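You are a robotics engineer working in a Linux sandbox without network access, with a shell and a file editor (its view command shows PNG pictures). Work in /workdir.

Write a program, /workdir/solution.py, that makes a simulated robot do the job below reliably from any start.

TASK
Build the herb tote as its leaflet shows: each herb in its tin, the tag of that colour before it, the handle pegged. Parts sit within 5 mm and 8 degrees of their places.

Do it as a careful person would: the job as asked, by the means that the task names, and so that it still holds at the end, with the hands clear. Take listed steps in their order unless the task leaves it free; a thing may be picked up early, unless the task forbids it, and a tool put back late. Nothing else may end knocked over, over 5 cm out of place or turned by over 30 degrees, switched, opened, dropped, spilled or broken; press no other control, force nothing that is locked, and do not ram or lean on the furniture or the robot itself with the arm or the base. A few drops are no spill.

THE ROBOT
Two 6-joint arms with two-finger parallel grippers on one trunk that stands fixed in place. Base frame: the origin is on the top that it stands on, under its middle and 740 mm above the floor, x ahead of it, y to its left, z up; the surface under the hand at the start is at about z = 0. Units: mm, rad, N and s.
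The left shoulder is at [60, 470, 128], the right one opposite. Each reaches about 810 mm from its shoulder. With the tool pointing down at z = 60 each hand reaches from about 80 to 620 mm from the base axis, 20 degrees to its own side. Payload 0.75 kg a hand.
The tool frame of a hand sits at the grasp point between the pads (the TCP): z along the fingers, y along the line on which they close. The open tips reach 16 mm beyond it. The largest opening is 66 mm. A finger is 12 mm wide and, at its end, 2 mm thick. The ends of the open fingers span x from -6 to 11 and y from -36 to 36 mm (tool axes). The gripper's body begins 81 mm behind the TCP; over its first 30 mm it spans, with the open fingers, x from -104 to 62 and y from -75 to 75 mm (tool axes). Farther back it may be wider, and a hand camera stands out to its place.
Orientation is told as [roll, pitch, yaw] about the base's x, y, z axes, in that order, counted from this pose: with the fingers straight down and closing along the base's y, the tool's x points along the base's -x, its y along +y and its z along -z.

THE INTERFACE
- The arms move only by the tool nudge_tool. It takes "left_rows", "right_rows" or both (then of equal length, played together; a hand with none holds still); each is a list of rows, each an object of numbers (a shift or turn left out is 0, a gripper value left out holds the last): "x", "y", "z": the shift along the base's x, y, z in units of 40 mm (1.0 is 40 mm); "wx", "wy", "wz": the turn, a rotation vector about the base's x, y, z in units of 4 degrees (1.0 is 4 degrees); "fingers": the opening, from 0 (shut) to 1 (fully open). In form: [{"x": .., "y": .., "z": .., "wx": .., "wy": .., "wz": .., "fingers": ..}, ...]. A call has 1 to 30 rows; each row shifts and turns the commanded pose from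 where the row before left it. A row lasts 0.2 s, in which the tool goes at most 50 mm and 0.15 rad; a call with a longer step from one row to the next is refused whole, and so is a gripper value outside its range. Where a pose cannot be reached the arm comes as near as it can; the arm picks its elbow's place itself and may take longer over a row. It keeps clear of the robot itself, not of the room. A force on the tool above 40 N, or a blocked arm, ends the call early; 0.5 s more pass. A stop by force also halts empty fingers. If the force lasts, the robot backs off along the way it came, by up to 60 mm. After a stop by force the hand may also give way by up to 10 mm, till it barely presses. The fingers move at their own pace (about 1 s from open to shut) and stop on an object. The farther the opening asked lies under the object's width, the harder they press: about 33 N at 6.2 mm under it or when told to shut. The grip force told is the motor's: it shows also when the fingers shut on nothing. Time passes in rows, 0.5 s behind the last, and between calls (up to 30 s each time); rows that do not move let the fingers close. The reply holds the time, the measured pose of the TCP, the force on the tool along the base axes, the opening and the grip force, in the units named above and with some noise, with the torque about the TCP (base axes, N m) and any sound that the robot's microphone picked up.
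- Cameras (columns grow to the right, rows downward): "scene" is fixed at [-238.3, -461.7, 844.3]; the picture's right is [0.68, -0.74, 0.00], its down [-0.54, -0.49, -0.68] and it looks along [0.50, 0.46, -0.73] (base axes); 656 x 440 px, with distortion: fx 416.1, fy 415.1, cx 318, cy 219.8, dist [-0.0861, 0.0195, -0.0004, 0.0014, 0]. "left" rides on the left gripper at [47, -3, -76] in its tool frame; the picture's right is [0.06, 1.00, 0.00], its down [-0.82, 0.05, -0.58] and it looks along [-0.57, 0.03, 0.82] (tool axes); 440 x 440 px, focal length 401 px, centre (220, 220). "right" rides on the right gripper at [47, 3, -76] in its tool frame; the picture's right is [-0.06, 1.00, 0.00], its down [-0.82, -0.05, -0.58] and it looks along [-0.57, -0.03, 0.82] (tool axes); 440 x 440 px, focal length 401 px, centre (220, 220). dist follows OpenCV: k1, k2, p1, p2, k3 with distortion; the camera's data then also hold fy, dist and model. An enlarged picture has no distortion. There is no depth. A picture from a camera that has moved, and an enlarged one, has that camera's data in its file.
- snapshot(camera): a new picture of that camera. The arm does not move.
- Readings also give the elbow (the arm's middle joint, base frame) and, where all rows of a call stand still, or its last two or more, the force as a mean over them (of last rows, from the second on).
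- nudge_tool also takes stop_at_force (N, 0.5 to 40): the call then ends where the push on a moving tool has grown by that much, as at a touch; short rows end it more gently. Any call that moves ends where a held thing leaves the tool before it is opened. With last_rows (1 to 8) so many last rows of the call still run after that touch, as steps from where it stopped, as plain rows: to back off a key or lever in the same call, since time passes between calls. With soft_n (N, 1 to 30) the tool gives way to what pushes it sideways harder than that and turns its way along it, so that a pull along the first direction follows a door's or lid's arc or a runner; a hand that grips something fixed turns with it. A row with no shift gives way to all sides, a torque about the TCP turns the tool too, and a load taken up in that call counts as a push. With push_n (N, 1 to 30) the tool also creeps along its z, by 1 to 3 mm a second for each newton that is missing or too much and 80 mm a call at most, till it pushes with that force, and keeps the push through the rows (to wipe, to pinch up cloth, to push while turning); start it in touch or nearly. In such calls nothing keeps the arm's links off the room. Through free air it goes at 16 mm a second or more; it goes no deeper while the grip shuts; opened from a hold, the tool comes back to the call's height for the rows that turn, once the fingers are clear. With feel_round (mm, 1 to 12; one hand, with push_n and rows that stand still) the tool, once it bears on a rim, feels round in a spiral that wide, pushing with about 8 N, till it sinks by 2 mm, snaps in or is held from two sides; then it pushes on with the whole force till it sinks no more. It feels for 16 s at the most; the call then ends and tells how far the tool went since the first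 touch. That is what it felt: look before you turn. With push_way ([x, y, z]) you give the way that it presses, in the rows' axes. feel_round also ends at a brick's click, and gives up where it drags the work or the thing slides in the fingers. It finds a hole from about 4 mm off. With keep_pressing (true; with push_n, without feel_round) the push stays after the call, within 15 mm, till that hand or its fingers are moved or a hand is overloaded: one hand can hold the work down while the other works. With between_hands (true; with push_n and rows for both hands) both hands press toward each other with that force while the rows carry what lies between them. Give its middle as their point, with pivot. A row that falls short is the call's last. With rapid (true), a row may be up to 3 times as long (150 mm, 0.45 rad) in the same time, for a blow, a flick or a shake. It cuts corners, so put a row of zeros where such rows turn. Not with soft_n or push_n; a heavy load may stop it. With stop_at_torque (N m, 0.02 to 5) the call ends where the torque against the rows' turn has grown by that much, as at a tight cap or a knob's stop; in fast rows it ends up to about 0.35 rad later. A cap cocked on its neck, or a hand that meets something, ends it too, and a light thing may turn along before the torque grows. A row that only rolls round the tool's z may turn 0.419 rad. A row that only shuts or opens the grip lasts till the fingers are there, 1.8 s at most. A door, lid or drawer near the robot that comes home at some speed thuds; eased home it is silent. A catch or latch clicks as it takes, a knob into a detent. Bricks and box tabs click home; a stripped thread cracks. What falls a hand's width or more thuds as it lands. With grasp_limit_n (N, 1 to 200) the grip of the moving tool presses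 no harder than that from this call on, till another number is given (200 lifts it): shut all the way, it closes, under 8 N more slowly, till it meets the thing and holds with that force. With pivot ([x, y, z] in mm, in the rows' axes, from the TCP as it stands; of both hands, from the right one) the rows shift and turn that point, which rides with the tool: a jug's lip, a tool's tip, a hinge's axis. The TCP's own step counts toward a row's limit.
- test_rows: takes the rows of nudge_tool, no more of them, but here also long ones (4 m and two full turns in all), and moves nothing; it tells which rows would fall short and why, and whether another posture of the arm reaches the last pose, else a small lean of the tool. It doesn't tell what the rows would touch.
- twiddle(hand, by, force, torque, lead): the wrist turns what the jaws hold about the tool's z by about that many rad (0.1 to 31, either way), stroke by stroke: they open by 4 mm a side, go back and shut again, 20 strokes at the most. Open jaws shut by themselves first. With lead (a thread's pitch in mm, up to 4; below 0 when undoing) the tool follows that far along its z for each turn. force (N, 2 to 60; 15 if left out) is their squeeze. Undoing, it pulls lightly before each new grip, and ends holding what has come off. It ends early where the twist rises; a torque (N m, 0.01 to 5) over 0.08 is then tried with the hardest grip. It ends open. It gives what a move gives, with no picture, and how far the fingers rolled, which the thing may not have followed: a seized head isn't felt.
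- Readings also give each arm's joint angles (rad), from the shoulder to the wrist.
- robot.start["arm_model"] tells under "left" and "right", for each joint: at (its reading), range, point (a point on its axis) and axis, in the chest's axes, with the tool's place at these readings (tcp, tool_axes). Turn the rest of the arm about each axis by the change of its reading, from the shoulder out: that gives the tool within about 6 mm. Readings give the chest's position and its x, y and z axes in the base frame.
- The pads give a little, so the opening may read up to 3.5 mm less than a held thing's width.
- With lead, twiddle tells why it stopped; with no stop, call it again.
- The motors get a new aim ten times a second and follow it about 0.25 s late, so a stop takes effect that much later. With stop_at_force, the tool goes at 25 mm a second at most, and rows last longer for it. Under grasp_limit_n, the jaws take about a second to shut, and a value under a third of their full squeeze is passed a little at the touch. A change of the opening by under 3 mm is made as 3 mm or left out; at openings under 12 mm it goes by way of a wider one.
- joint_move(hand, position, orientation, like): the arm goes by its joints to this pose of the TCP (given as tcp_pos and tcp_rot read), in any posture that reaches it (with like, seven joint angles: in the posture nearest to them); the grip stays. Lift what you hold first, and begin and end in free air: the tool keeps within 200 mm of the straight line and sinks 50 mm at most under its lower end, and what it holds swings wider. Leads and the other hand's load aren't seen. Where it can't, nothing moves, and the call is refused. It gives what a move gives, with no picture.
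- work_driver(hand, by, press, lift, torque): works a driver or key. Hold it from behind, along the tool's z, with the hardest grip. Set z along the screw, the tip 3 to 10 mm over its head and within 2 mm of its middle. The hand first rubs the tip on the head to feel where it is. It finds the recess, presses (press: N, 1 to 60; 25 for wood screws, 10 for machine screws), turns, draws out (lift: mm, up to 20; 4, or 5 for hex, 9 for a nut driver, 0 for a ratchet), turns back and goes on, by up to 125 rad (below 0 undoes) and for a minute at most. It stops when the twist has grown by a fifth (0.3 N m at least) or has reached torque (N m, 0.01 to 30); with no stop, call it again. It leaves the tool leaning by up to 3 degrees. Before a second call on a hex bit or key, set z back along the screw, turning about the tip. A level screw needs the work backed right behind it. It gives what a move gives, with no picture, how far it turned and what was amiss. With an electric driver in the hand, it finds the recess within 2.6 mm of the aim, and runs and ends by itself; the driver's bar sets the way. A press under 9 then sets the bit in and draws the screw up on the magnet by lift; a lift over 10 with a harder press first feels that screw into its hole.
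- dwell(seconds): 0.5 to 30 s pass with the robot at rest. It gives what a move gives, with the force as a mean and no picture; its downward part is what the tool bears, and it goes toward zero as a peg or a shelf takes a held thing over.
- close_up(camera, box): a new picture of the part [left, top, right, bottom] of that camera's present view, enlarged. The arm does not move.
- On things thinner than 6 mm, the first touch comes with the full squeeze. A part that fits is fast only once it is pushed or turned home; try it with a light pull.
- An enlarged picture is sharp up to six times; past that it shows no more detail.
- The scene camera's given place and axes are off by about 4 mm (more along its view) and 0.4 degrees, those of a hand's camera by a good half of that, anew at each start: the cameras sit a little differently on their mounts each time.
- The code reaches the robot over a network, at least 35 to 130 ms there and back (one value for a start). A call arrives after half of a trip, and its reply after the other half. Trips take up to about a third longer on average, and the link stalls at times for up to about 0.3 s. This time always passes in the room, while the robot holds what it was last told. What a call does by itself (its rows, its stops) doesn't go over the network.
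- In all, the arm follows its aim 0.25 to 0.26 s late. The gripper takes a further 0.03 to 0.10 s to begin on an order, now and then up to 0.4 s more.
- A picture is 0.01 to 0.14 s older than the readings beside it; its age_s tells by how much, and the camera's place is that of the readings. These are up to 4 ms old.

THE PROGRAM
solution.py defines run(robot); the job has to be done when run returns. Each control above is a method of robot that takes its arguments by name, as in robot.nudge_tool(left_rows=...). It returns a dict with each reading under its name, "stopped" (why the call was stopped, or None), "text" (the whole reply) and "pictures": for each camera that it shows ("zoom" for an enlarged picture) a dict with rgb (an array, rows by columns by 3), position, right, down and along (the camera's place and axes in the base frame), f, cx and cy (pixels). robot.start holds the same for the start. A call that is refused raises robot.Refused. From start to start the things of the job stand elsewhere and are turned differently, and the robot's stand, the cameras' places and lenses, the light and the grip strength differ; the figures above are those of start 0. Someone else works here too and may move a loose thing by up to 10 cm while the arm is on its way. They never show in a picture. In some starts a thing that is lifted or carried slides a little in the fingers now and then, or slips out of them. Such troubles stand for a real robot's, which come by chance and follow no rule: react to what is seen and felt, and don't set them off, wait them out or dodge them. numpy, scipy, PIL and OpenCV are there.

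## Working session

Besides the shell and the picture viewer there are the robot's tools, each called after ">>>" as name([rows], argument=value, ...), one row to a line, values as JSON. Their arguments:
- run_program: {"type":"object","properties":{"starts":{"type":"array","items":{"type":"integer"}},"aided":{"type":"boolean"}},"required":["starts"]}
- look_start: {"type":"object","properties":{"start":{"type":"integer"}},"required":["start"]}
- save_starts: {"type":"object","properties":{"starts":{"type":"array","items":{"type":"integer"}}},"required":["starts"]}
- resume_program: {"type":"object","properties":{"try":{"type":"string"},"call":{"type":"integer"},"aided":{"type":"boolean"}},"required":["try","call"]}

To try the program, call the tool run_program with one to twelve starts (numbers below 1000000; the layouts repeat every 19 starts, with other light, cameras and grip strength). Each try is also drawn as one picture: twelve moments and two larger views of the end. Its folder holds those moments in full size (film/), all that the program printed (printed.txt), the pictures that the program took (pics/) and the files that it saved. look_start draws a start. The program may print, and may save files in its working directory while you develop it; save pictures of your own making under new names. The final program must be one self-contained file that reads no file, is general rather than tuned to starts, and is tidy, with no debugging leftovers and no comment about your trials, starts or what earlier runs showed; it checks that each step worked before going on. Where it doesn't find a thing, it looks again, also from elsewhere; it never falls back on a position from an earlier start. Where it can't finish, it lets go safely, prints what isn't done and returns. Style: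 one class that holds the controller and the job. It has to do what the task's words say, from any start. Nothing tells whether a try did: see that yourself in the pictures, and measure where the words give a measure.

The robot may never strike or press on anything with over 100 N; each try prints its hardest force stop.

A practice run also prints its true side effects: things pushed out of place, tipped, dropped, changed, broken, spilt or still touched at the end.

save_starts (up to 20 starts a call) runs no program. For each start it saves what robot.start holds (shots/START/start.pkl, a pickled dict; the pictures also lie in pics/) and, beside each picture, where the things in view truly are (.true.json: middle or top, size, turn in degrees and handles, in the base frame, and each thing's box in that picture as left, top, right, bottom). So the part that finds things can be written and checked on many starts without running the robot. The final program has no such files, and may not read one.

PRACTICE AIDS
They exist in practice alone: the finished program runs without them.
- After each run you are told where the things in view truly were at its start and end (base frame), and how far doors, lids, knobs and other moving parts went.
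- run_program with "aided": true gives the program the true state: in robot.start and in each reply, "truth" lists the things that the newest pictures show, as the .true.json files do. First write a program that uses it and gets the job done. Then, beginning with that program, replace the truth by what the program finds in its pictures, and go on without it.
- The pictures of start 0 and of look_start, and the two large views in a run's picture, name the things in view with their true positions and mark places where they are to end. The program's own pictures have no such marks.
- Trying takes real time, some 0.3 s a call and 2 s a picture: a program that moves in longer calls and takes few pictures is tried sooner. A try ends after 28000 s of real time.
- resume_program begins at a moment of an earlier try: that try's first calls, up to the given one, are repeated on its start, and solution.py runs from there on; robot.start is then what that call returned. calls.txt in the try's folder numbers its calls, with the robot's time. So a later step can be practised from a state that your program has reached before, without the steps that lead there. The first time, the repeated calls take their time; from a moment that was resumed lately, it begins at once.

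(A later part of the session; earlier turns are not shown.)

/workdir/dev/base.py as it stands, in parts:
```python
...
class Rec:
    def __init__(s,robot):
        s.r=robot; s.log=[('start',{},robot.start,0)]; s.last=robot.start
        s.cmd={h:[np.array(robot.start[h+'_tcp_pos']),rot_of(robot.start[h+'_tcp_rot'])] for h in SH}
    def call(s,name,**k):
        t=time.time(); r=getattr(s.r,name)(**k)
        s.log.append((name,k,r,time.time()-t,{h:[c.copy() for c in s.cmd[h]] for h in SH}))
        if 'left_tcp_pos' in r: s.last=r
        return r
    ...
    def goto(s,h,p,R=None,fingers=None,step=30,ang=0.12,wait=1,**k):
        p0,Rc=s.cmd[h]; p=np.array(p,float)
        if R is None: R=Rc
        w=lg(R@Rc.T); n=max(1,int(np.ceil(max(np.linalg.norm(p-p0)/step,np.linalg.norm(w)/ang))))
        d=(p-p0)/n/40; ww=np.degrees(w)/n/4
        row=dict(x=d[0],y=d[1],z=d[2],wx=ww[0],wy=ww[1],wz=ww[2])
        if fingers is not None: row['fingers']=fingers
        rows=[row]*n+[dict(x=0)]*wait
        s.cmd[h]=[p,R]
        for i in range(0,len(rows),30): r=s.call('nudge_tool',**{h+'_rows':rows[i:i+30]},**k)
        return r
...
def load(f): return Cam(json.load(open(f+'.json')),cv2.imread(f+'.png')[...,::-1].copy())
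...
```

View /workdir/view/leaf.png

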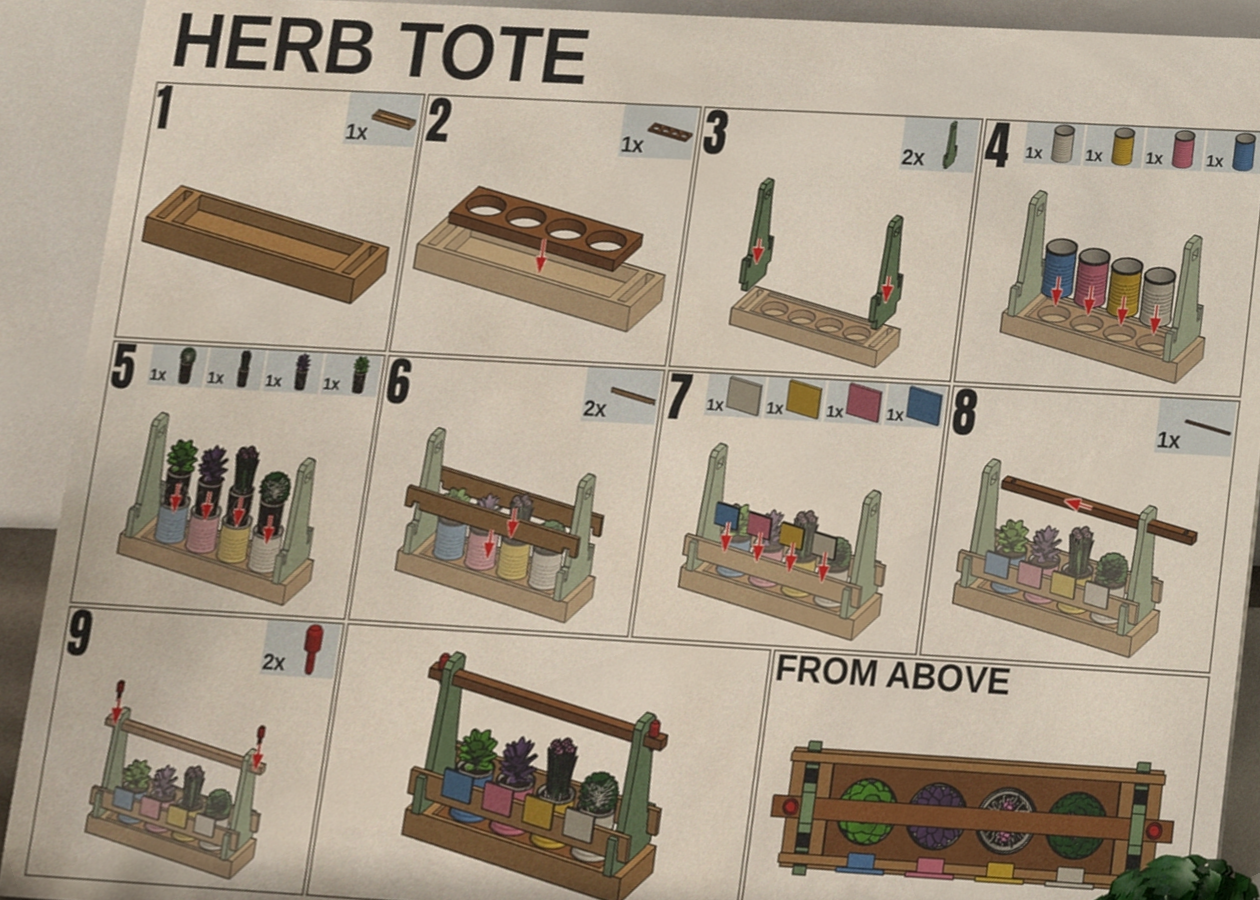

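View /workdir/view/scenes0.png

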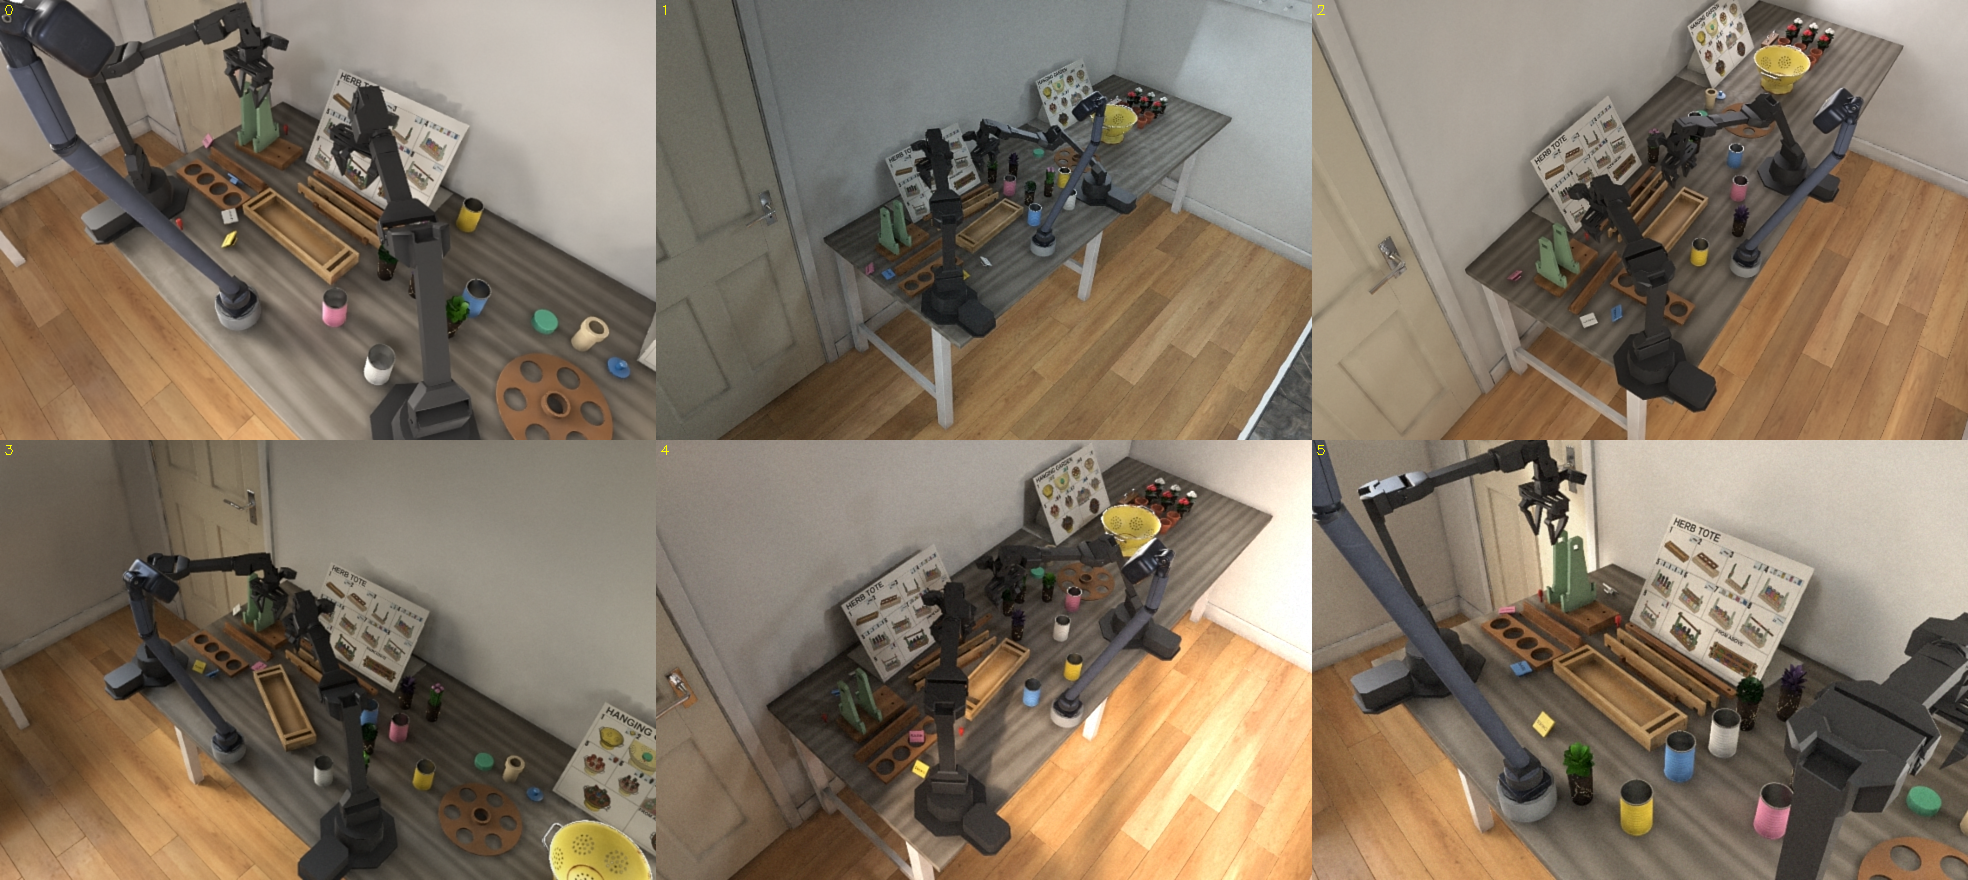

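```bash
cd /workdir; python3 - <<'E'
import json,glob
for s in range(19):
    d={}
    for f in glob.glob(f'shots/{s}/pics/*.true.json'):
        for t in json.load(open(f))['things']:
            d[(t['name'],tuple(t['centre']))]=t
    print(s,'; '.join('%s %d,%d,%d y%d%s'%(k[0].replace(' herb','').replace('green end ','').replace('pine ','').replace('red wooden ','').replace('four-hole tin ','').replace('tote ','').replace(' plug',''),*k[1],t['yaw'],' t%d'%t['tilt'] if t['tilt'] else '') for k,t in sorted(d.items())))
E
```

```text
0 basil 281,-380,63 y11; blue tag 273,345,15 y94 t29; blue tin 371,-388,40 y-127; chive 403,-223,74 y-104; holder 219,385,8 y-90; board 443,460,115 y-83; board 451,395,115 y-83; slat 372,6,22 y-92; slat 412,5,22 y-92; floor 254,60,18 y-92; pink tag 344,569,9 y72 t132; purple sage 321,-272,66 y-7; peg 55,311,20 y-72; peg 554,412,20 y171; handle 452,3,26 y-92; yellow tin 601,-251,40 y-100
1 basil 462,-206,63 y-97; blue tag 325,536,8 y172 t90; blue tin 131,-106,40 y-167; chive 206,-302,74 y-89; holder 212,418,8 y-92; board 426,382,115 y-90; board 426,447,115 y-90; slat 367,50,22 y-95; slat 407,46,22 y-95; floor 242,52,18 y-86; pink tag 398,566,9 y-36 t132; purple sage 415,-302,66 y-106; peg 515,363,20 y-132; peg 518,323,20 y-107; handle 447,42,26 y-95; yellow tin 206,-416,40 y29
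2 blue tag 232,388,9 y-51 t132; blue tin 255,-416,40 y-52; chive 521,-257,74 y26; holder 183,273,8 y-180; board 469,345,115 y-90; board 469,410,115 y-90; slat 397,-18,22 y-88; slat 437,-17,22 y-88; floor 284,0,18 y-90; pink tag 583,461,9 y-97 t132; pink tin 163,-269,40 y-137; purple sage 82,-110,66 y-125; peg 360,142,20 y36; peg 490,203,20 y35; handle 477,-16,26 y-88; yellow tin 137,64,40 y42
3 basil 192,-357,63 y90; blue tag 165,291,9 y-10 t132; blue tin 385,-231,40 y151; chive 538,-368,74 y32; holder 248,367,8 y89; board 466,338,115 y-92; board 468,403,115 y-92; slat 404,4,22 y-92; slat 444,2,22 y-92; floor 233,5,18 y65; pink tag 300,200,8 y-175 t90; purple sage 520,-273,66 y-87; peg 668,260,20 y108; peg 679,323,20 y-57; handle 484,1,26 y-92; yellow tin 315,-496,40 y-106
4 basil 379,-396,63 y125; blue tag 605,435,9 y-121 t132; blue tin 121,27,40 y-95; chive 452,-319,74 y-93; holder 276,425,8 y-90; board 457,423,115 y-92; board 458,488,115 y-92; slat 395,87,22 y-98; slat 435,81,22 y-98; floor 275,57,18 y-84; pink tag 288,381,15 y-136 t29; purple sage 335,-161,66 y-176; peg 193,282,20 y23; peg 545,536,20 y-160; handle 471,21,26 y87; yellow tin 86,-152,40 y-25
5 basil 73,-60,63 y-94; blue tag 200,327,8 y-103 t90; blue tin 244,-135,40 y-50; chive 366,-320,74 y-147; holder 269,435,8 y-90; board 469,445,115 y-90; board 469,510,115 y-90; slat 403,103,22 y-94; slat 443,100,22 y-94; floor 299,104,18 y-93; pink tag 319,579,10 y147 t82; purple sage 521,-186,66 y-43; peg 429,574,20 y114; peg 493,314,20 y168; handle 483,97,26 y-94; yellow tin 107,-166,40 y-180
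6 basil 328,-375,63 y-102; blue tag 203,408,9 y-8 t132; blue tin 475,-307,40 y153; chive 404,-223,74 y82; holder 269,335,8 y-90; board 508,345,115 y-94; board 513,410,115 y-94; slat 390,2,22 y-89; slat 430,2,22 y-89; floor 292,5,18 y-90; pink tin 307,-238,40 y105; purple sage 151,-73,66 y89; peg 199,17,20 y70; peg 463,464,20 y169; handle 470,3,26 y-89; yellow tin 212,-281,40 y-63
7 basil 167,-333,63 y-25; blue tag 140,234,9 y133 t132; blue tin 288,-459,40 y127; chive 468,-242,74 y-148; holder 275,326,8 y-87; board 458,402,115 y-84; board 465,337,115 y-84; slat 404,-6,22 y-90; slat 444,-6,22 y-90; floor 308,4,18 y-87; pink tag 208,363,8 y-94 t90; purple sage 262,-269,66 y161; peg 123,54,20 y41; peg 480,483,20 y-84; handle 484,-6,26 y-90; yellow tin 342,-219,40 y98
8 basil 314,-507,63 y-39; blue tag 379,504,9 y75 t132; blue tin 139,-316,40 y-23; chive 417,-391,74 y101; holder 256,340,8 y-91; board 469,345,115 y-90; board 469,410,115 y-90; slat 364,-5,22 y-88; slat 404,-4,22 y-88; floor 195,14,18 y122; pink tag 584,386,9 y-3 t132; purple sage 570,-305,66 y-160; peg 174,248,20 y-63; peg 577,239,20 y-52; handle 444,-2,26 y-88; yellow tin 257,-331,40 y-39
9 basil 115,-277,63 y38; blue tag 596,630,9 y-63 t132; blue tin 287,-132,40 y-115; chive 583,-67,74 y-82; holder 269,535,8 y-90; board 468,573,115 y-93; board 472,638,115 y-93; slat 404,195,22 y-87; slat 444,197,22 y-87; floor 262,178,18 y-90; pink tag 168,563,9 y71 t132; purple sage 523,-181,66 y-31; peg 110,350,20 y19; peg 334,693,20 y-176; handle 520,154,9 y-89 t90; yellow tin 408,-215,40 y-43
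10 basil 356,-457,63 y-123; blue tin 58,-285,40 y65; chive 560,-365,74 y-76; holder 272,377,8 y-91; board 475,411,115 y-87; board 478,346,115 y-87; slat 409,-15,22 y-86; slat 449,-12,22 y-86; floor 284,0,18 y-90; pink tag 509,475,9 y-149 t132; pink tin 193,-233,40 y130; purple sage 455,-238,66 y-173; peg 288,204,20 y-49; peg 612,298,20 y-34; handle 489,-10,26 y-86; yellow tin 131,-92,40 y150
11 basil 366,-401,63 y71; blue tag 348,556,9 y72 t132; blue tin 461,-263,40 y177; chive 233,-334,74 y-95; holder 281,404,8 y-92; board 496,448,115 y-90; board 497,383,115 y-90; slat 397,73,22 y-90; slat 437,73,22 y-90; floor 293,48,18 y-91; pink tag 201,259,9 y-171 t132; pink tin 563,-359,40 y-64; purple sage 337,-269,66 y-135; peg 429,519,20 y131; handle 477,72,26 y-90; yellow tin 192,-51,40 y75
12 basil 377,-328,63 y-57; blue tag 430,482,9 y119 t132; blue tin 288,-331,40 y86; chive 478,-333,74 y-167; holder 109,280,8 y-170; board 462,398,115 y-89; board 464,333,115 y-89; slat 390,-11,22 y-89; slat 430,-11,22 y-89; floor 206,26,18 y124; pink tag 223,420,9 y-10 t132; purple sage 414,-237,66 y-100; peg 274,482,20 y-131; peg 578,263,20 y-9; handle 470,-10,26 y-89; yellow tin 310,-226,40 y100
13 basil 324,-489,63 y52; blue tag 343,518,9 y-51 t132; blue tin 444,-256,40 y89; chive 474,-441,74 y-74; holder 268,328,8 y-89; board 494,433,115 y-86; board 498,368,115 y-86; slat 402,21,22 y-90; slat 442,21,22 y-90; floor 190,-6,18 y89; pink tag 166,359,9 y86 t132; purple sage 321,14,66 y-127; peg 341,94,20 y7; peg 412,496,20 y-163; handle 482,21,26 y-90; yellow tin 522,-345,40 y178
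14 basil 396,-289,63 y-136; blue tag 206,535,10 y-22 t89; blue tin 526,-252,40 y59; chive 79,-183,74 y-3; holder 269,435,8 y-90; board 464,443,115 y-93; board 468,508,115 y-93; slat 407,94,22 y-98; slat 447,88,22 y-98; floor 279,101,18 y-90; pink tag 322,325,15 y89 t29; purple sage 488,-152,66 y63; peg 473,543,24 y-129 t5; peg 478,576,20 y168; handle 486,82,26 y-98; yellow tin 328,-144,40 y2
15 basil 395,-335,63 y-109; blue tag 275,382,21 y-132 t21; blue tin 295,-439,40 y11; chive 387,-213,74 y-148; holder 71,223,8 y-118; board 407,433,115 y-87; board 410,368,115 y-87; slat 373,37,22 y-92; slat 412,36,22 y-92; floor 234,50,18 y-90; pink tag 333,524,9 y-120 t132; purple sage 143,-115,66 y83; peg 201,287,20 y-143; peg 536,350,20 y-18; handle 455,-36,26 y-88; yellow tin 32,-149,40 y92
16 basil 542,-270,63 y135; blue tag 199,231,9 y-128 t132; blue tin 262,-38,40 y-149; chive 435,-237,74 y-166; holder 206,558,8 y102; board 469,545,115 y-90; board 469,610,115 y-90; slat 399,200,22 y-90; slat 439,200,22 y-90; floor 284,200,18 y-90; pink tag 285,421,9 y23 t132; purple sage 150,180,66 y173; peg 571,420,20 y121; peg 623,401,20 y-74; handle 479,200,26 y-90; yellow tin 511,-162,40 y98
17 basil 301,-416,63 y-115; blue tag 165,158,9 y73 t132; blue tin 380,-382,40 y5; chive 120,-218,74 y29; holder 272,338,8 y-88; board 469,345,115 y-90; board 469,410,115 y-90; slat 404,-9,22 y-90; slat 444,-9,22 y-90; floor 297,15,18 y-93; pink tin 462,-341,40 y89; purple sage 278,-217,66 y-141; peg 354,501,20 y-25; peg 437,205,20 y-117; handle 484,-8,26 y-90; yellow tin 137,-315,40 y39
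18 basil 406,-505,63 y-133; blue tag 439,508,9 y-8 t132; blue tin 323,-361,40 y127; chive 503,-317,74 y81; holder 243,370,8 y-80; board 469,345,115 y-90; slat 395,-17,22 y-88; slat 435,-16,22 y-88; floor 196,10,18 y-82; pink tag 315,435,8 y-57 t90; pink tin 134,-250,40 y-138; purple sage 407,-290,66 y77; peg 344,101,20 y31; peg 561,258,20 y87; handle 475,-15,26 y-88; yellow tag 269,261,11 y-142 t77
```

```bash
mkdir -p /workdir/src /workdir/old; cd /workdir; mv dev/an*.py dev/leaf*.pkl old/; cat > src/00_head.py <<'E'
"""Builds the herb tote with two arms, from camera pictures and joint readings.

Lengths are in mm and angles in rad. Poses are 4 x 4 matrices in the base frame.
"""
import itertools
from types import SimpleNamespace as Record

import cv2
import numpy as np
from scipy.spatial import ConvexHull
from scipy.spatial.transform import Rotation

HANDS = ("left", "right")
OTHER = {"left": "right", "right": "left"}
SIDE = {"left": 1.0, "right": -1.0}
X, Y, Z = np.eye(3)

SHOULDER = {hand: np.array([60.0, 470.0 * SIDE[hand], 128.0]) for hand in HANDS}
UPPER_ARM, FOREARM, HAND_LENGTH = np.array([59.55, 0.0, 300.0]), 300.0, 199.8
JOINT_LOW = np.array([-2.6, -1.6, 0.42, -2.98, 0.16, -2.98])
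JOINT_HIGH = np.array([2.6, 1.18, 2.85, 2.98, 2.15, 2.98])
FULL_OPENING, TIP = 66.0, 17.0

# A soft joint rests SAG * load behind its aim, give or take PLAY + PLAY_GAIN * |load|.
SAG = np.array([0.0, -2.37, -2.4, -11.0, -5.0, 0.0]) * 1e-3
PLAY = np.array([2.0, 3.4, 5.0, 3.0, 3.0, 3.5]) * 1e-3
PLAY_GAIN = np.array([0.0, 1.4, 1.0, 0.0, 0.0, 0.0]) * 1e-3


def unit(v):
    return v / np.maximum(np.linalg.norm(v, axis=-1, keepdims=True), 1e-12)


def skew(v):
    x, y, z = np.moveaxis(np.asarray(v, float), -1, 0)
    zero = np.zeros_like(x)
    return np.stack([zero, -z, y, z, zero, -x, -y, x, zero], -1).reshape(x.shape + (3, 3))


def spin(vector):
    """The rotation matrices of rotation vectors."""
    angle = np.maximum(np.linalg.norm(vector, axis=-1), 1e-12)[..., None, None]
    cross = skew(vector) / angle
    return np.eye(3) + np.sin(angle) * cross + (1 - np.cos(angle)) * cross @ cross


def about(axis, angle):
    return spin(np.multiply.outer(angle, axis))


def spin_of(rotation):
    return Rotation.from_matrix(rotation).as_rotvec()


def pose(position=(0, 0, 0), rotation=np.eye(3)):
    position = np.asarray(position, float)
    result = np.zeros(np.broadcast_shapes(position.shape[:-1], rotation.shape[:-2]) + (4, 4))
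    result[..., :3, :3], result[..., :3, 3], result[..., 3, 3] = rotation, position, 1
    return result


def inverse(frame):
    back = np.swapaxes(frame[..., :3, :3], -1, -2)
    return pose(-(back @ frame[..., :3, 3:])[..., 0], back)


def apply(frame, points):
    return points @ np.swapaxes(frame[..., :3, :3], -1, -2) + (
        frame[:3, 3] if frame.ndim == 2 else frame[..., None, :3, 3])


def moved(frame, step):
    """A pose shifted by step[:3] and turned about its own origin by step[3:], in base axes."""
    return pose(frame[..., :3, 3] + step[..., :3], spin(step[..., 3:]) @ frame[..., :3, :3])


def step_between(start, end):
    turn = spin_of(end[..., :3, :3] @ np.swapaxes(start[..., :3, :3], -1, -2))
    return np.concatenate([end[..., :3, 3] - start[..., :3, 3], turn], -1)


E
cat > src/20_arm.py <<'E'
class ToteBuilder:
    """The controller and the job."""

    def __init__(self, robot):
        self.robot = robot
        self.random = np.random.default_rng(0)
        self.offset = {hand: np.zeros(6) for hand in HANDS}
        self.mount = {camera: np.eye(4) for camera in HANDS + ("scene",)}
        self.read, self.width, self.aim = {}, {}, {}
        self.take_readings(robot.start)
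        self.way = {hand: np.zeros(6) for hand in HANDS}
        self.trim = {hand: np.zeros((2, 6)) for hand in HANDS}
        for hand in HANDS:
            self.aim[hand] = self.read[hand] + self.lead(hand, self.read[hand], np.zeros(6))
        self.parts, self.held = {}, {}

    # ---------------------------------------------------------------- kinematics

    @staticmethod
    def links(hand, q):
        """The frames of turret, upper arm, forearm, wrist fork, wrist and tool."""
        shifts = (SHOULDER[hand], 0 * Z, UPPER_ARM, FOREARM * Z, 0 * Z, HAND_LENGTH * Z)
        frames = []
        for index, (shift, axis) in enumerate(zip(shifts, (Z, Y, Y, Z, Y, Z))):
            joint = pose(shift, about(axis, q[..., index]))
            frames.append(frames[-1] @ joint if frames else joint)
        return frames

    def tool(self, hand, q=None):
        return self.links(hand, self.joints(hand) if q is None else q)[-1]

    def joints(self, hand):
        return self.read[hand] + self.offset[hand]

    @staticmethod
    def solve(hand, tool):
        """The joint angles for tool poses; a pose beyond reach gives a stretched arm."""
        wrist = tool[..., :3, 3] - HAND_LENGTH * tool[..., :3, 2] - SHOULDER[hand]
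        upper, crook = np.linalg.norm(UPPER_ARM), np.arctan2(UPPER_ARM[0], UPPER_ARM[2])
        cosine = ((wrist ** 2).sum(-1) - upper ** 2 - FOREARM ** 2) / (2 * upper * FOREARM)
        bend = np.arccos(np.clip(cosine, -1, 1))
        turret = np.arctan2(wrist[..., 1], wrist[..., 0])
        lean = np.arctan2(np.hypot(wrist[..., 0], wrist[..., 1]), wrist[..., 2])
        lean = lean - np.arctan2(FOREARM * np.sin(bend), upper + FOREARM * np.cos(bend))
        rest = about(Y, -lean - bend) @ about(Z, -turret) @ tool[..., :3, :3]
        return np.stack([turret, lean - crook, bend + crook,
                         np.arctan2(rest[..., 1, 2], rest[..., 0, 2]),
                         np.arccos(np.clip(rest[..., 2, 2], -1, 1)),
                         np.arctan2(rest[..., 2, 1], -rest[..., 2, 0])], -1)

    def leeway(self, hand, q):
        """How far the joints are from their nearest limit; negative beyond it."""
        read = q - self.offset[hand]
        return np.minimum(read - JOINT_LOW, JOINT_HIGH - read).min(-1)

    def jacobian(self, hand, q, point):
        frames = self.links(hand, q)
        axes = np.array([frame[:3, k] for frame, k in zip(frames, (2, 1, 1, 2, 1, 2))])
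        origins = np.array([frame[:3, 3] for frame in frames])
        return np.hstack([np.cross(axes, point - origins), axes]).T

    def lead(self, hand, q, way):
        """By how much the aim has to lead the joints while they move that way."""
        frames = self.links(hand, q)
        elbow, wrist, tool = frames[2][..., :3, 3], frames[3][..., :3, 3], frames[5]
        masses = ((0.8, 0.3 * SHOULDER[hand] + 0.7 * elbow, 1), (0.32, 0.67 * elbow + 0.33 * wrist, 2),
                  (0.41, 0.2 * elbow + 0.8 * wrist, 3),
                  (0.9, wrist + 85 * tool[..., :3, 2] - 12 * tool[..., :3, 0], 5))
        load = np.zeros(q.shape)
        for joint, (frame, k) in enumerate(zip(frames, (2, 1, 1, 2, 1, 2))):
            moment = sum(mass * (at - frame[..., :3, 3]) for mass, at, last in masses if last >= joint)
            load[..., joint] = 9.81e-3 * (moment[..., 0] * frame[..., 1, k] - moment[..., 1] * frame[..., 0, k])
        return SAG * load + way * (PLAY + PLAY_GAIN * np.abs(load))

    # ---------------------------------------------------------------- motion

    def call(self, name, **arguments):
        reply = getattr(self.robot, name)(**arguments)
        if "left_tcp_pos" in reply:
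            self.take_readings(reply)
        return reply

    def take_readings(self, reply):
        for hand in HANDS:
            turn = Rotation.from_euler("xyz", reply[hand + "_tcp_rot"]).as_matrix() @ np.diag([-1, 1, -1])
            self.read[hand] = self.solve(hand, pose(reply[hand + "_tcp_pos"], turn))
            self.width[hand] = reply[hand + "_gripper_width"]

    def send(self, hand, aims, opening=None, **options):
        """Plays a list of joint aims as rows. Tells whether all of them ran."""
        start = self.aim[hand]
        chain = [start]
        for aim in aims:
            step = step_between(*self.tool(hand, np.array([chain[-1], aim])))
            count = int(max(np.linalg.norm(step[:3]) / 46, np.linalg.norm(step[3:]) / 0.14)) + 1
            chain += list(np.linspace(chain[-1], aim, count + 1)[1:])
        tools = self.tool(hand, np.array(chain))
        steps = step_between(tools[:-1], tools[1:]) / np.repeat([40, np.radians(4)], 3)
        rows = [dict(zip(("x", "y", "z", "wx", "wy", "wz"), step.tolist())) for step in steps]
        if opening is not None:
            rows[0]["fingers"] = float(np.clip(opening / FULL_OPENING, 0, 1))
        for first in range(0, len(rows), 30):
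            reply = self.call("nudge_tool", **{hand + "_rows": rows[first:first + 30]}, **options)
            if reply["stopped"] or "reach" in reply["text"]:
                self.aim[hand] = self.read[hand].copy()
                return False
        self.aim[hand] = chain[-1]
        return True

    def follow(self, hand, path, pace=36.0, opening=None, learn=True, **options):
        """Moves along joint waypoints, at most `pace` mm a row, making up for sag and friction."""
        points = np.vstack([self.joints(hand), path])
        steps = np.diff(points, axis=0)
        lengths = np.abs(steps) @ np.array([520, 520, 420, 150, 260, 60]) * 0.75
        lengths = np.maximum(lengths, 260 * np.abs(steps).max(1))
        marks = np.r_[0, np.cumsum(lengths + 1e-9)]
        count = int(np.ceil(marks[-1] / pace * 1.2))
        share = np.arange(1, count + 1) / count
        along = marks[-1] * (share - 0.06 * np.sin(2 * np.pi * share))
        wanted = np.stack([np.interp(along, marks, points[:, j]) for j in range(6)], 1) - self.offset[hand]
        leads = [self.lead(hand, wanted, way) + trim for way, trim in zip((-1, 1), self.trim[hand])]
        before = self.read[hand].copy()
        at, aim, way, driven, aims = before, self.aim[hand], self.way[hand], np.zeros(6, bool), []
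        for q, down, up in zip(wanted, *leads):
            moving = np.abs(q - at) > 1.5e-4
            way, at = np.where(moving, np.sign(q - at), way), np.where(moving, q, at)
            aim, driven = np.where(moving, q + np.where(way > 0, up, down), aim), driven | moving
            aims.append(aim)
        if not self.send(hand, aims + aims[-1:], opening, **options):
            return False
        self.way[hand] = way
        if learn:
            now = self.read[hand]
            stuck = np.abs(now - before) < 2e-4
            trim = self.aim[hand] - now - self.lead(hand, now, way) + stuck * way * 5e-4
            self.trim[hand][(way[driven] > 0).astype(int), driven] = trim[driven]
        return True

    def settle(self, hand, goal, point=None, lever=80.0, within=0.35, tries=6):
        """Closes in on a tool pose, moving only those joints that are worth their friction."""
        point = goal[:3, 3] if point is None else point
        at_point = inverse(goal) @ pose(point)
        weight = np.repeat([1.0, lever], 3)
        for attempt in range(tries + 1):
            q = self.joints(hand)
            error = weight * step_between(self.tool(hand) @ at_point, pose(point))
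            if np.linalg.norm(error) < within or attempt == tries:
                break
            jacobian = weight[:, None] * self.jacobian(hand, q, point)
            reach = np.linalg.norm(jacobian, axis=0)
            best, change = error @ error, None
            for chosen in map(np.array, itertools.product((False, True), repeat=6)):
                used = jacobian * chosen
                step = np.linalg.solve(used.T @ used + np.eye(6), used.T @ error)
                doubt = chosen * reach * np.where(step * self.way[hand] > 0, 2.5e-4, 6e-4)
                cost = np.sum((used @ step - error) ** 2) + doubt @ doubt
                if cost < best - 1e-9:
                    best, change = cost, step
            if change is None or not self.follow(hand, [q + change]):
                break
        return np.linalg.norm(error)

    def line(self, hand, start, end, spacing=8.0):
        """Joint waypoints along the straight way between two tool poses."""
        step = step_between(start, end)
        count = int(max(np.linalg.norm(step[:3]), 150 * np.linalg.norm(step[3:])) / spacing) + 1
        return self.solve(hand, moved(start, np.arange(1, count + 1)[:, None] / count * step))

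E
cat > dev/build.py <<'E'
import glob,sys
src=''.join(open(f).read() for f in sorted(glob.glob('/workdir/src/*.py')))
open('/workdir/dev/tote.py','w').write(src)
if len(sys.argv)>1: open('/workdir/solution.py','w').write(src)
E
python3 dev/build.py
cat > solution.py <<'E'
import sys; sys.path.insert(0,'/workdir/dev')
from tote import *
import pickle
np.set_printoptions(precision=2,suppress=True,linewidth=150)
class T(ToteBuilder):
    log=[]
    def call(s,name,**k):
        r=super().call(name,**k); return r
    def send(s,h,aims,*a,**k):
        b=s.read[h].copy(); a0=s.aim[h].copy(); ok=super().send(h,aims,*a,**k)
        s.log.append((h,b,a0,np.array(aims),s.read[h].copy(),ok)); 
        if not ok: print('fail')
        return ok
def run(robot):
    s=T(robot); rng=np.random.default_rng(1)
    for h in HANDS:
        t=s.tool(h); s.aim[h]=s.solve(h,pose(s.tool(h,s.aim[h])[:3,3],np.diag([-1.,1,-1])))
        s.follow(h,s.line(h,t,pose([0,0,380-t[2,3]])@t))
        s.follow(h,[np.array([.3*SIDE[h],-.5,1.6,0,1.7,0])])
    for h in HANDS:
        n=0
        while n<14:
            p=np.array([rng.uniform(200,400),SIDE[h]*rng.uniform(-120,350),rng.uniform(370,400)])
            d=unit((p-SHOULDER[h])*[1,1,0]); az=np.arctan2(d[1],d[0])
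            R=about(Z,az+rng.uniform(-.6,.6))@about(Y,-rng.uniform(0,1.1))@np.diag([-1.,1,-1])@about(Z,rng.uniform(-2,2))
            G=pose(p,R); G2=pose([0,0,-40])@G
            if min(s.leeway(h,s.solve(h,G)),s.leeway(h,s.solve(h,G2)))<.05: continue
            n+=1
            s.follow(h,[s.solve(h,G)]); e0=step_between(s.tool(h),G); k=len(s.log)
            e=s.settle(h,G); out=[]; k1=len(s.log)
            for i in range(8):
                Gi=pose([0,0,-5*(i+1)])@G; s.follow(h,[s.solve(h,Gi)],pace=6); out.append(np.linalg.norm(step_between(s.tool(h),Gi)[:2]))
            G3=pose([rng.normal()*1.5,rng.normal()*1.5,0])@G2; k2=len(s.log); e2=s.settle(h,G3)
            print(h,'first',e0[:3],'settle %.2f in %d'%(e,k1-k),'desc',np.array(out),'corr %.2f in %d'%(e2,len(s.log)-k2))
        s.follow(h,[np.array([.3*SIDE[h],-.5,1.6,0,1.7,0])])
    pickle.dump(s.log,open('log.pkl','wb'))
E
```

```text
(no output)
```

>>> run_program(starts=[5,2])

```text
start 5: the program ran to its end; ended at 877 s after 599 calls; force stops 0; side effects: none; picture: runs/007_start5/film.png
truly, at the start (base frame, mm): pine tote floor middle [299.0, 104.0, 18.0], turned -93.0 degrees; four-hole tin holder middle [269.0, 435.0, 8.0], turned -90.0 degrees; green end board middle [469.0, 510.0, 115.0], turned -90.0 degrees; pine slat middle [403.0, 103.0, 22.0], turned -94.0 degrees; pink herb tag middle [319.0, 579.0, 10.0], turned 147.0 degrees; green end board middle [469.0, 445.0, 115.0], turned -90.0 degrees; pine slat middle [443.0, 100.0, 22.0], turned -94.0 degrees; chive plug middle [366.0, -320.0, 74.0], turned -147.0 degrees; basil plug middle [73.0, -60.0, 63.0], turned -94.0 degrees; blue herb tin middle [244.0, -135.0, 40.0], turned -50.0 degrees; tote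 handle middle [483.0, 97.0, 26.0], turned -94.0 degrees; blue herb tag middle [200.0, 327.0, 8.0], turned -103.0 degrees; red wooden peg middle [429.0, 574.0, 20.0], turned 114.0 degrees; purple sage plug middle [521.0, -186.0, 66.0], turned -43.0 degrees; red wooden peg middle [493.0, 314.0, 20.0], turned 168.0 degrees; yellow herb tin middle [107.0, -166.0, 40.0], turned -180.0 degrees
truly, at the end (base frame, mm): pine tote floor middle [299.0, 104.0, 18.0], turned -93.0 degrees; four-hole tin holder middle [269.0, 435.0, 8.0], turned -90.0 degrees; green end board middle [469.0, 510.0, 115.0], turned -90.0 degrees; pine slat middle [403.0, 103.0, 22.0], turned -94.0 degrees; pink herb tag middle [319.0, 579.0, 10.0], turned 147.0 degrees; green end board middle [469.0, 445.0, 115.0], turned -90.0 degrees; pine slat middle [443.0, 100.0, 22.0], turned -94.0 degrees; basil plug middle [73.0, -60.0, 63.0], turned -94.0 degrees; blue herb tin middle [244.0, -135.0, 40.0], turned -50.0 degrees; tote handle middle [483.0, 97.0, 26.0], turned -94.0 degrees; blue herb tag middle [200.0, 327.0, 8.0], turned -103.0 degrees; red wooden peg middle [429.0, 574.0, 20.0], turned 114.0 degrees; purple sage plug middle [521.0, -186.0, 66.0], turned -43.0 degrees; red wooden peg middle [493.0, 314.0, 20.0], turned 168.0 degrees; yellow herb tin middle [107.0, -166.0, 40.0], turned -180.0 degrees; pink herb tin middle [266.0, -326.0, 40.0], turned -93.0 degrees
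n 6 desc [0.69 1.   0.51 0.62 1.44 0.3  0.81 0.83] corr 1.91 in 6
left first [-0.39  1.66 -1.36] settle 1.07 in 6 desc [0.81 0.04 0.56 1.16 0.55 1.19 0.33 0.59] corr 0.34 in 5
left first [ 1.58  0.12 -0.64] settle 0.66 in 6 desc [0.78 1.07 0.74 1.54 1.17 0.32 1.   0.52] corr 1.16 in 6
left first [-0.36  0.52 -0.52] settle 1.43 in 6 desc [1.62 0.46 0.29 0.34 0.4  0.85 0.14 0.36] corr 1.05 in 6
left first [ 0.5  -1.33  2.27] settle 3.14 in 6 desc [2.78 0.3  0.79 0.58 0.45 0.61 0.66 0.78] corr 0.93 in 6
left first [ 1.96 -2.13 -5.56] settle 4.11 in 6 desc [0.22 0.5  0.15 0.51 0.35 0.33 0.74 0.99] corr 1.91 in 6
left first [ 0.15  0.34 -2.04] settle 0.65 in 6 desc [0.75 2.4  0.27 0.85 0.61 0.16 0.45 0.63] corr 1.06 in 6
left first [-0.66  1.63  2.3 ] settle 1.11 in 6 desc [0.68 0.36 0.31 1.57 0.83 0.56 0.54 0.58] corr 0.77 in 6
left first [-1.22 -0.56 -2.02] settle 0.92 in 6 desc [1.37 1.01 0.85 1.25 0.88 1.54 0.16 0.77] corr 1.24 in 6
right first [ 0.74 -0.59  0.14] settle 1.24 in 6 desc [0.92 1.5  0.94 0.56 0.19 0.06 0.1  0.55] corr 1.19 in 6
right first [-2.17  1.44  2.71] settle 0.70 in 6 desc [1.21 1.47 0.53 0.93 0.05 0.87 1.   0.63] corr 1.84 in 6
right first [ 0.75  0.06 -1.36] settle 3.52 in 6 desc [0.16 0.59 2.43 0.34 1.37 1.16 0.47 0.36] corr 1.26 in 6
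right first [-0.1  -0.1   1.51] settle 1.98 in 6 desc [0.5  0.72 0.71 0.3  0.4  0.28 0.22 0.64] corr 2.17 in 6
right first [ 0.13 -1.15 -0.33] settle 1.29 in 6 desc [0.09 0.23 0.37 1.01 0.87 0.87 0.47 0.28] corr 0.46 in 6
right first [-0.95  1.62  1.25] settle 0.79 in 6 desc [0.47 0.51 0.97 0.5  0.23 0.4  0.28 0.55] corr 1.40 in 6
right first [-2.05  1.15  0.39] settle 1.19 in 6 desc [0.65 0.16 0.16 1.16 0.35 0.66 0.35 0.6 ] corr 1.16 in 6
right first [-0.44  2.5  -2.38] settle 2.03 in 6 desc [0.25 0.59 0.5  0.51 0.14 0.68 1.04 0.89] corr 0.45 in 6
right first [-0.01  0.91  0.42] settle 1.01 in 6 desc [0.63 0.22 1.34 0.58 0.61 0.61 0.51 0.8 ] corr 1.16 in 6
right first [ 1.07 -1.11  0.13] settle 1.76 in 6 desc [0.07 0.94 0.27 0.48 0.29 0.29 0.74 0.09] corr 1.79 in 6
right first [-0.33 -0.56  0.72] settle 0.53 in 6 desc [1.05 0.89 0.83 0.94 2.03 1.4  1.26 1.13] corr 1.20 in 6
right first [-1.   -1.1   1.27] settle 0.36 in 6 desc [0.32 0.6  1.   0.51 0.63 0.41 0.1  0.57] corr 0.56 in 6
right first [-0.1  -0.35  0.1 ] settle 0.64 in 6 desc [0.72 0.5  0.46 0.11 0.46 1.23 0.25 0.66] corr 1.15 in 6
right first [-0.42 -1.3  -0.3 ] settle 1.82 in 6 desc [1.07 1.18 0.71 0.51 0.9  1.06 0.53 1.02] corr 0.77 in 6

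start 2: the program ran to its end; ended at 864 s after 601 calls; force stops 0; side effects: none; picture: runs/007_start2/film.png
truly, at the start (base frame, mm): pine tote floor middle [284.0, 0.0, 18.0], turned -90.0 degrees; four-hole tin holder middle [183.0, 273.0, 8.0], turned -180.0 degrees; green end board middle [469.0, 410.0, 115.0], turned -90.0 degrees; pine slat middle [397.0, -18.0, 22.0], turned -88.0 degrees; pink herb tag middle [583.0, 461.0, 9.0], turned -97.0 degrees; green end board middle [469.0, 345.0, 115.0], turned -90.0 degrees; pine slat middle [437.0, -17.0, 22.0], turned -88.0 degrees; chive plug middle [521.0, -257.0, 74.0], turned 26.0 degrees; blue herb tin middle [255.0, -416.0, 40.0], turned -52.0 degrees; tote handle middle [477.0, -16.0, 26.0], turned -88.0 degrees; blue herb tag middle [232.0, 388.0, 9.0], turned -51.0 degrees; red wooden peg middle [490.0, 203.0, 20.0], turned 35.0 degrees; purple sage plug middle [82.0, -110.0, 66.0], turned -125.0 degrees; red wooden peg middle [360.0, 142.0, 20.0], turned 36.0 degrees; yellow herb tin middle [137.0, 64.0, 40.0], turned 42.0 degrees; pink herb tin middle [163.0, -269.0, 40.0], turned -137.0 degrees
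truly, at the end (base frame, mm): pine tote floor middle [284.0, 0.0, 18.0], turned -90.0 degrees; four-hole tin holder middle [183.0, 273.0, 8.0], turned -180.0 degrees; green end board middle [469.0, 410.0, 115.0], turned -90.0 degrees; pine slat middle [397.0, -18.0, 22.0], turned -88.0 degrees; pink herb tag middle [583.0, 461.0, 9.0], turned -97.0 degrees; green end board middle [469.0, 345.0, 115.0], turned -90.0 degrees; pine slat middle [437.0, -17.0, 22.0], turned -88.0 degrees; chive plug middle [521.0, -257.0, 74.0], turned 26.0 degrees; basil plug middle [399.0, -301.0, 63.0], turned 112.0 degrees; blue herb tin middle [255.0, -416.0, 40.0], turned -52.0 degrees; tote handle middle [477.0, -16.0, 26.0], turned -88.0 degrees; blue herb tag middle [232.0, 388.0, 9.0], turned -51.0 degrees; red wooden peg middle [490.0, 203.0, 20.0], turned 35.0 degrees; purple sage plug middle [82.0, -110.0, 66.0], turned -125.0 degrees; red wooden peg middle [360.0, 142.0, 20.0], turned 36.0 degrees; yellow herb tin middle [137.0, 64.0, 40.0], turned 42.0 degrees
le 1.84 in 6 desc [2.82 0.84 0.48 0.32 0.53 0.65 0.83 0.63] corr 1.28 in 6
left first [ 0.21  1.66 -2.36] settle 1.10 in 6 desc [0.56 1.06 0.34 0.63 0.18 0.14 0.6  0.04] corr 0.70 in 6
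left first [-0.72 -1.98 -0.44] settle 0.59 in 6 desc [0.22 0.22 0.59 0.82 2.05 0.84 0.52 0.14] corr 1.08 in 6
left first [-2.46 -0.08  2.38] settle 1.65 in 6 desc [0.54 1.15 0.96 0.46 0.1  0.29 0.37 0.54] corr 0.51 in 6
left first [ 2.9  -0.63 -0.03] settle 1.02 in 6 desc [2.09 0.95 0.47 0.24 0.59 0.5  0.41 0.58] corr 0.69 in 6
left first [-0.14 -1.53 -2.46] settle 1.04 in 6 desc [0.67 0.29 0.92 1.67 1.12 1.32 1.06 0.57] corr 2.18 in 6
left first [ 0.35 -1.16 -1.04] settle 1.88 in 6 desc [1.05 1.5  0.99 1.36 0.92 0.97 0.26 0.78] corr 1.04 in 6
left first [ 1.54  0.53 -1.5 ] settle 0.81 in 6 desc [1.22 0.96 1.44 0.55 0.51 1.08 1.02 0.67] corr 1.56 in 6
left first [ 0.38  0.14 -1.52] settle 2.16 in 6 desc [1.16 0.8  0.68 0.39 0.39 0.89 0.69 0.13] corr 1.22 in 6
right first [-0.36  1.91  1.04] settle 1.83 in 6 desc [2.66 0.56 1.18 0.8  0.04 0.16 0.06 0.36] corr 0.70 in 6
right first [ 0.63 -0.96 -5.39] settle 0.48 in 6 desc [1.21 0.16 0.59 0.7  0.81 0.87 0.24 1.22] corr 3.09 in 6
right first [-0.25 -0.04  2.54] settle 1.45 in 6 desc [0.48 0.7  0.9  0.95 0.65 0.46 0.58 1.04] corr 1.49 in 6
right first [-0.3   1.5   0.01] settle 4.79 in 6 desc [1.21 0.61 0.3  0.32 0.64 0.85 0.45 0.44] corr 0.80 in 6
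right first [ 0.13 -0.85 -2.83] settle 1.01 in 6 desc [0.31 0.86 0.56 0.45 0.61 0.48 0.45 0.47] corr 0.54 in 6
right first [ 2.45 -0.98 -0.75] settle 1.64 in 6 desc [1.17 1.19 1.19 0.31 0.52 0.68 0.77 0.97] corr 1.49 in 6
right first [1.25 1.05 1.99] settle 2.39 in 6 desc [2.06 0.38 0.57 0.43 0.25 0.65 1.43 0.89] corr 1.25 in 6
right first [-1.24  0.5  -3.38] settle 2.14 in 6 desc [0.48 1.04 0.31 0.54 2.15 1.3  1.18 0.91] corr 1.19 in 6
right first [2.49 0.51 2.12] settle 0.79 in 6 desc [1.57 1.4  0.51 0.1  1.46 0.3  0.59 0.77] corr 1.26 in 6
right first [-0.43  0.99  0.23] settle 1.34 in 6 desc [1.74 0.84 0.58 1.14 0.64 1.1  0.77 0.82] corr 1.31 in 6
right first [-0.73  1.14 -1.08] settle 1.25 in 6 desc [1.33 0.45 0.55 0.37 0.27 0.72 0.77 0.18] corr 2.68 in 6
right first [ 4.7  -0.1  -4.83] settle 2.46 in 6 desc [0.3  0.89 0.1  0.86 0.7  0.54 1.12 0.63] corr 0.18 in 6
right first [-1.5  -1.65 -1.  ] settle 2.65 in 6 desc [2.53 0.3  1.19 0.9  1.12 2.01 0.54 1.81] corr 1.04 in 6
right first [1.28 1.4  0.3 ] settle 0.47 in 6 desc [0.73 1.57 0.51 0.63 0.62 0.22 0.55 0.72] corr 0.73 in 6
```

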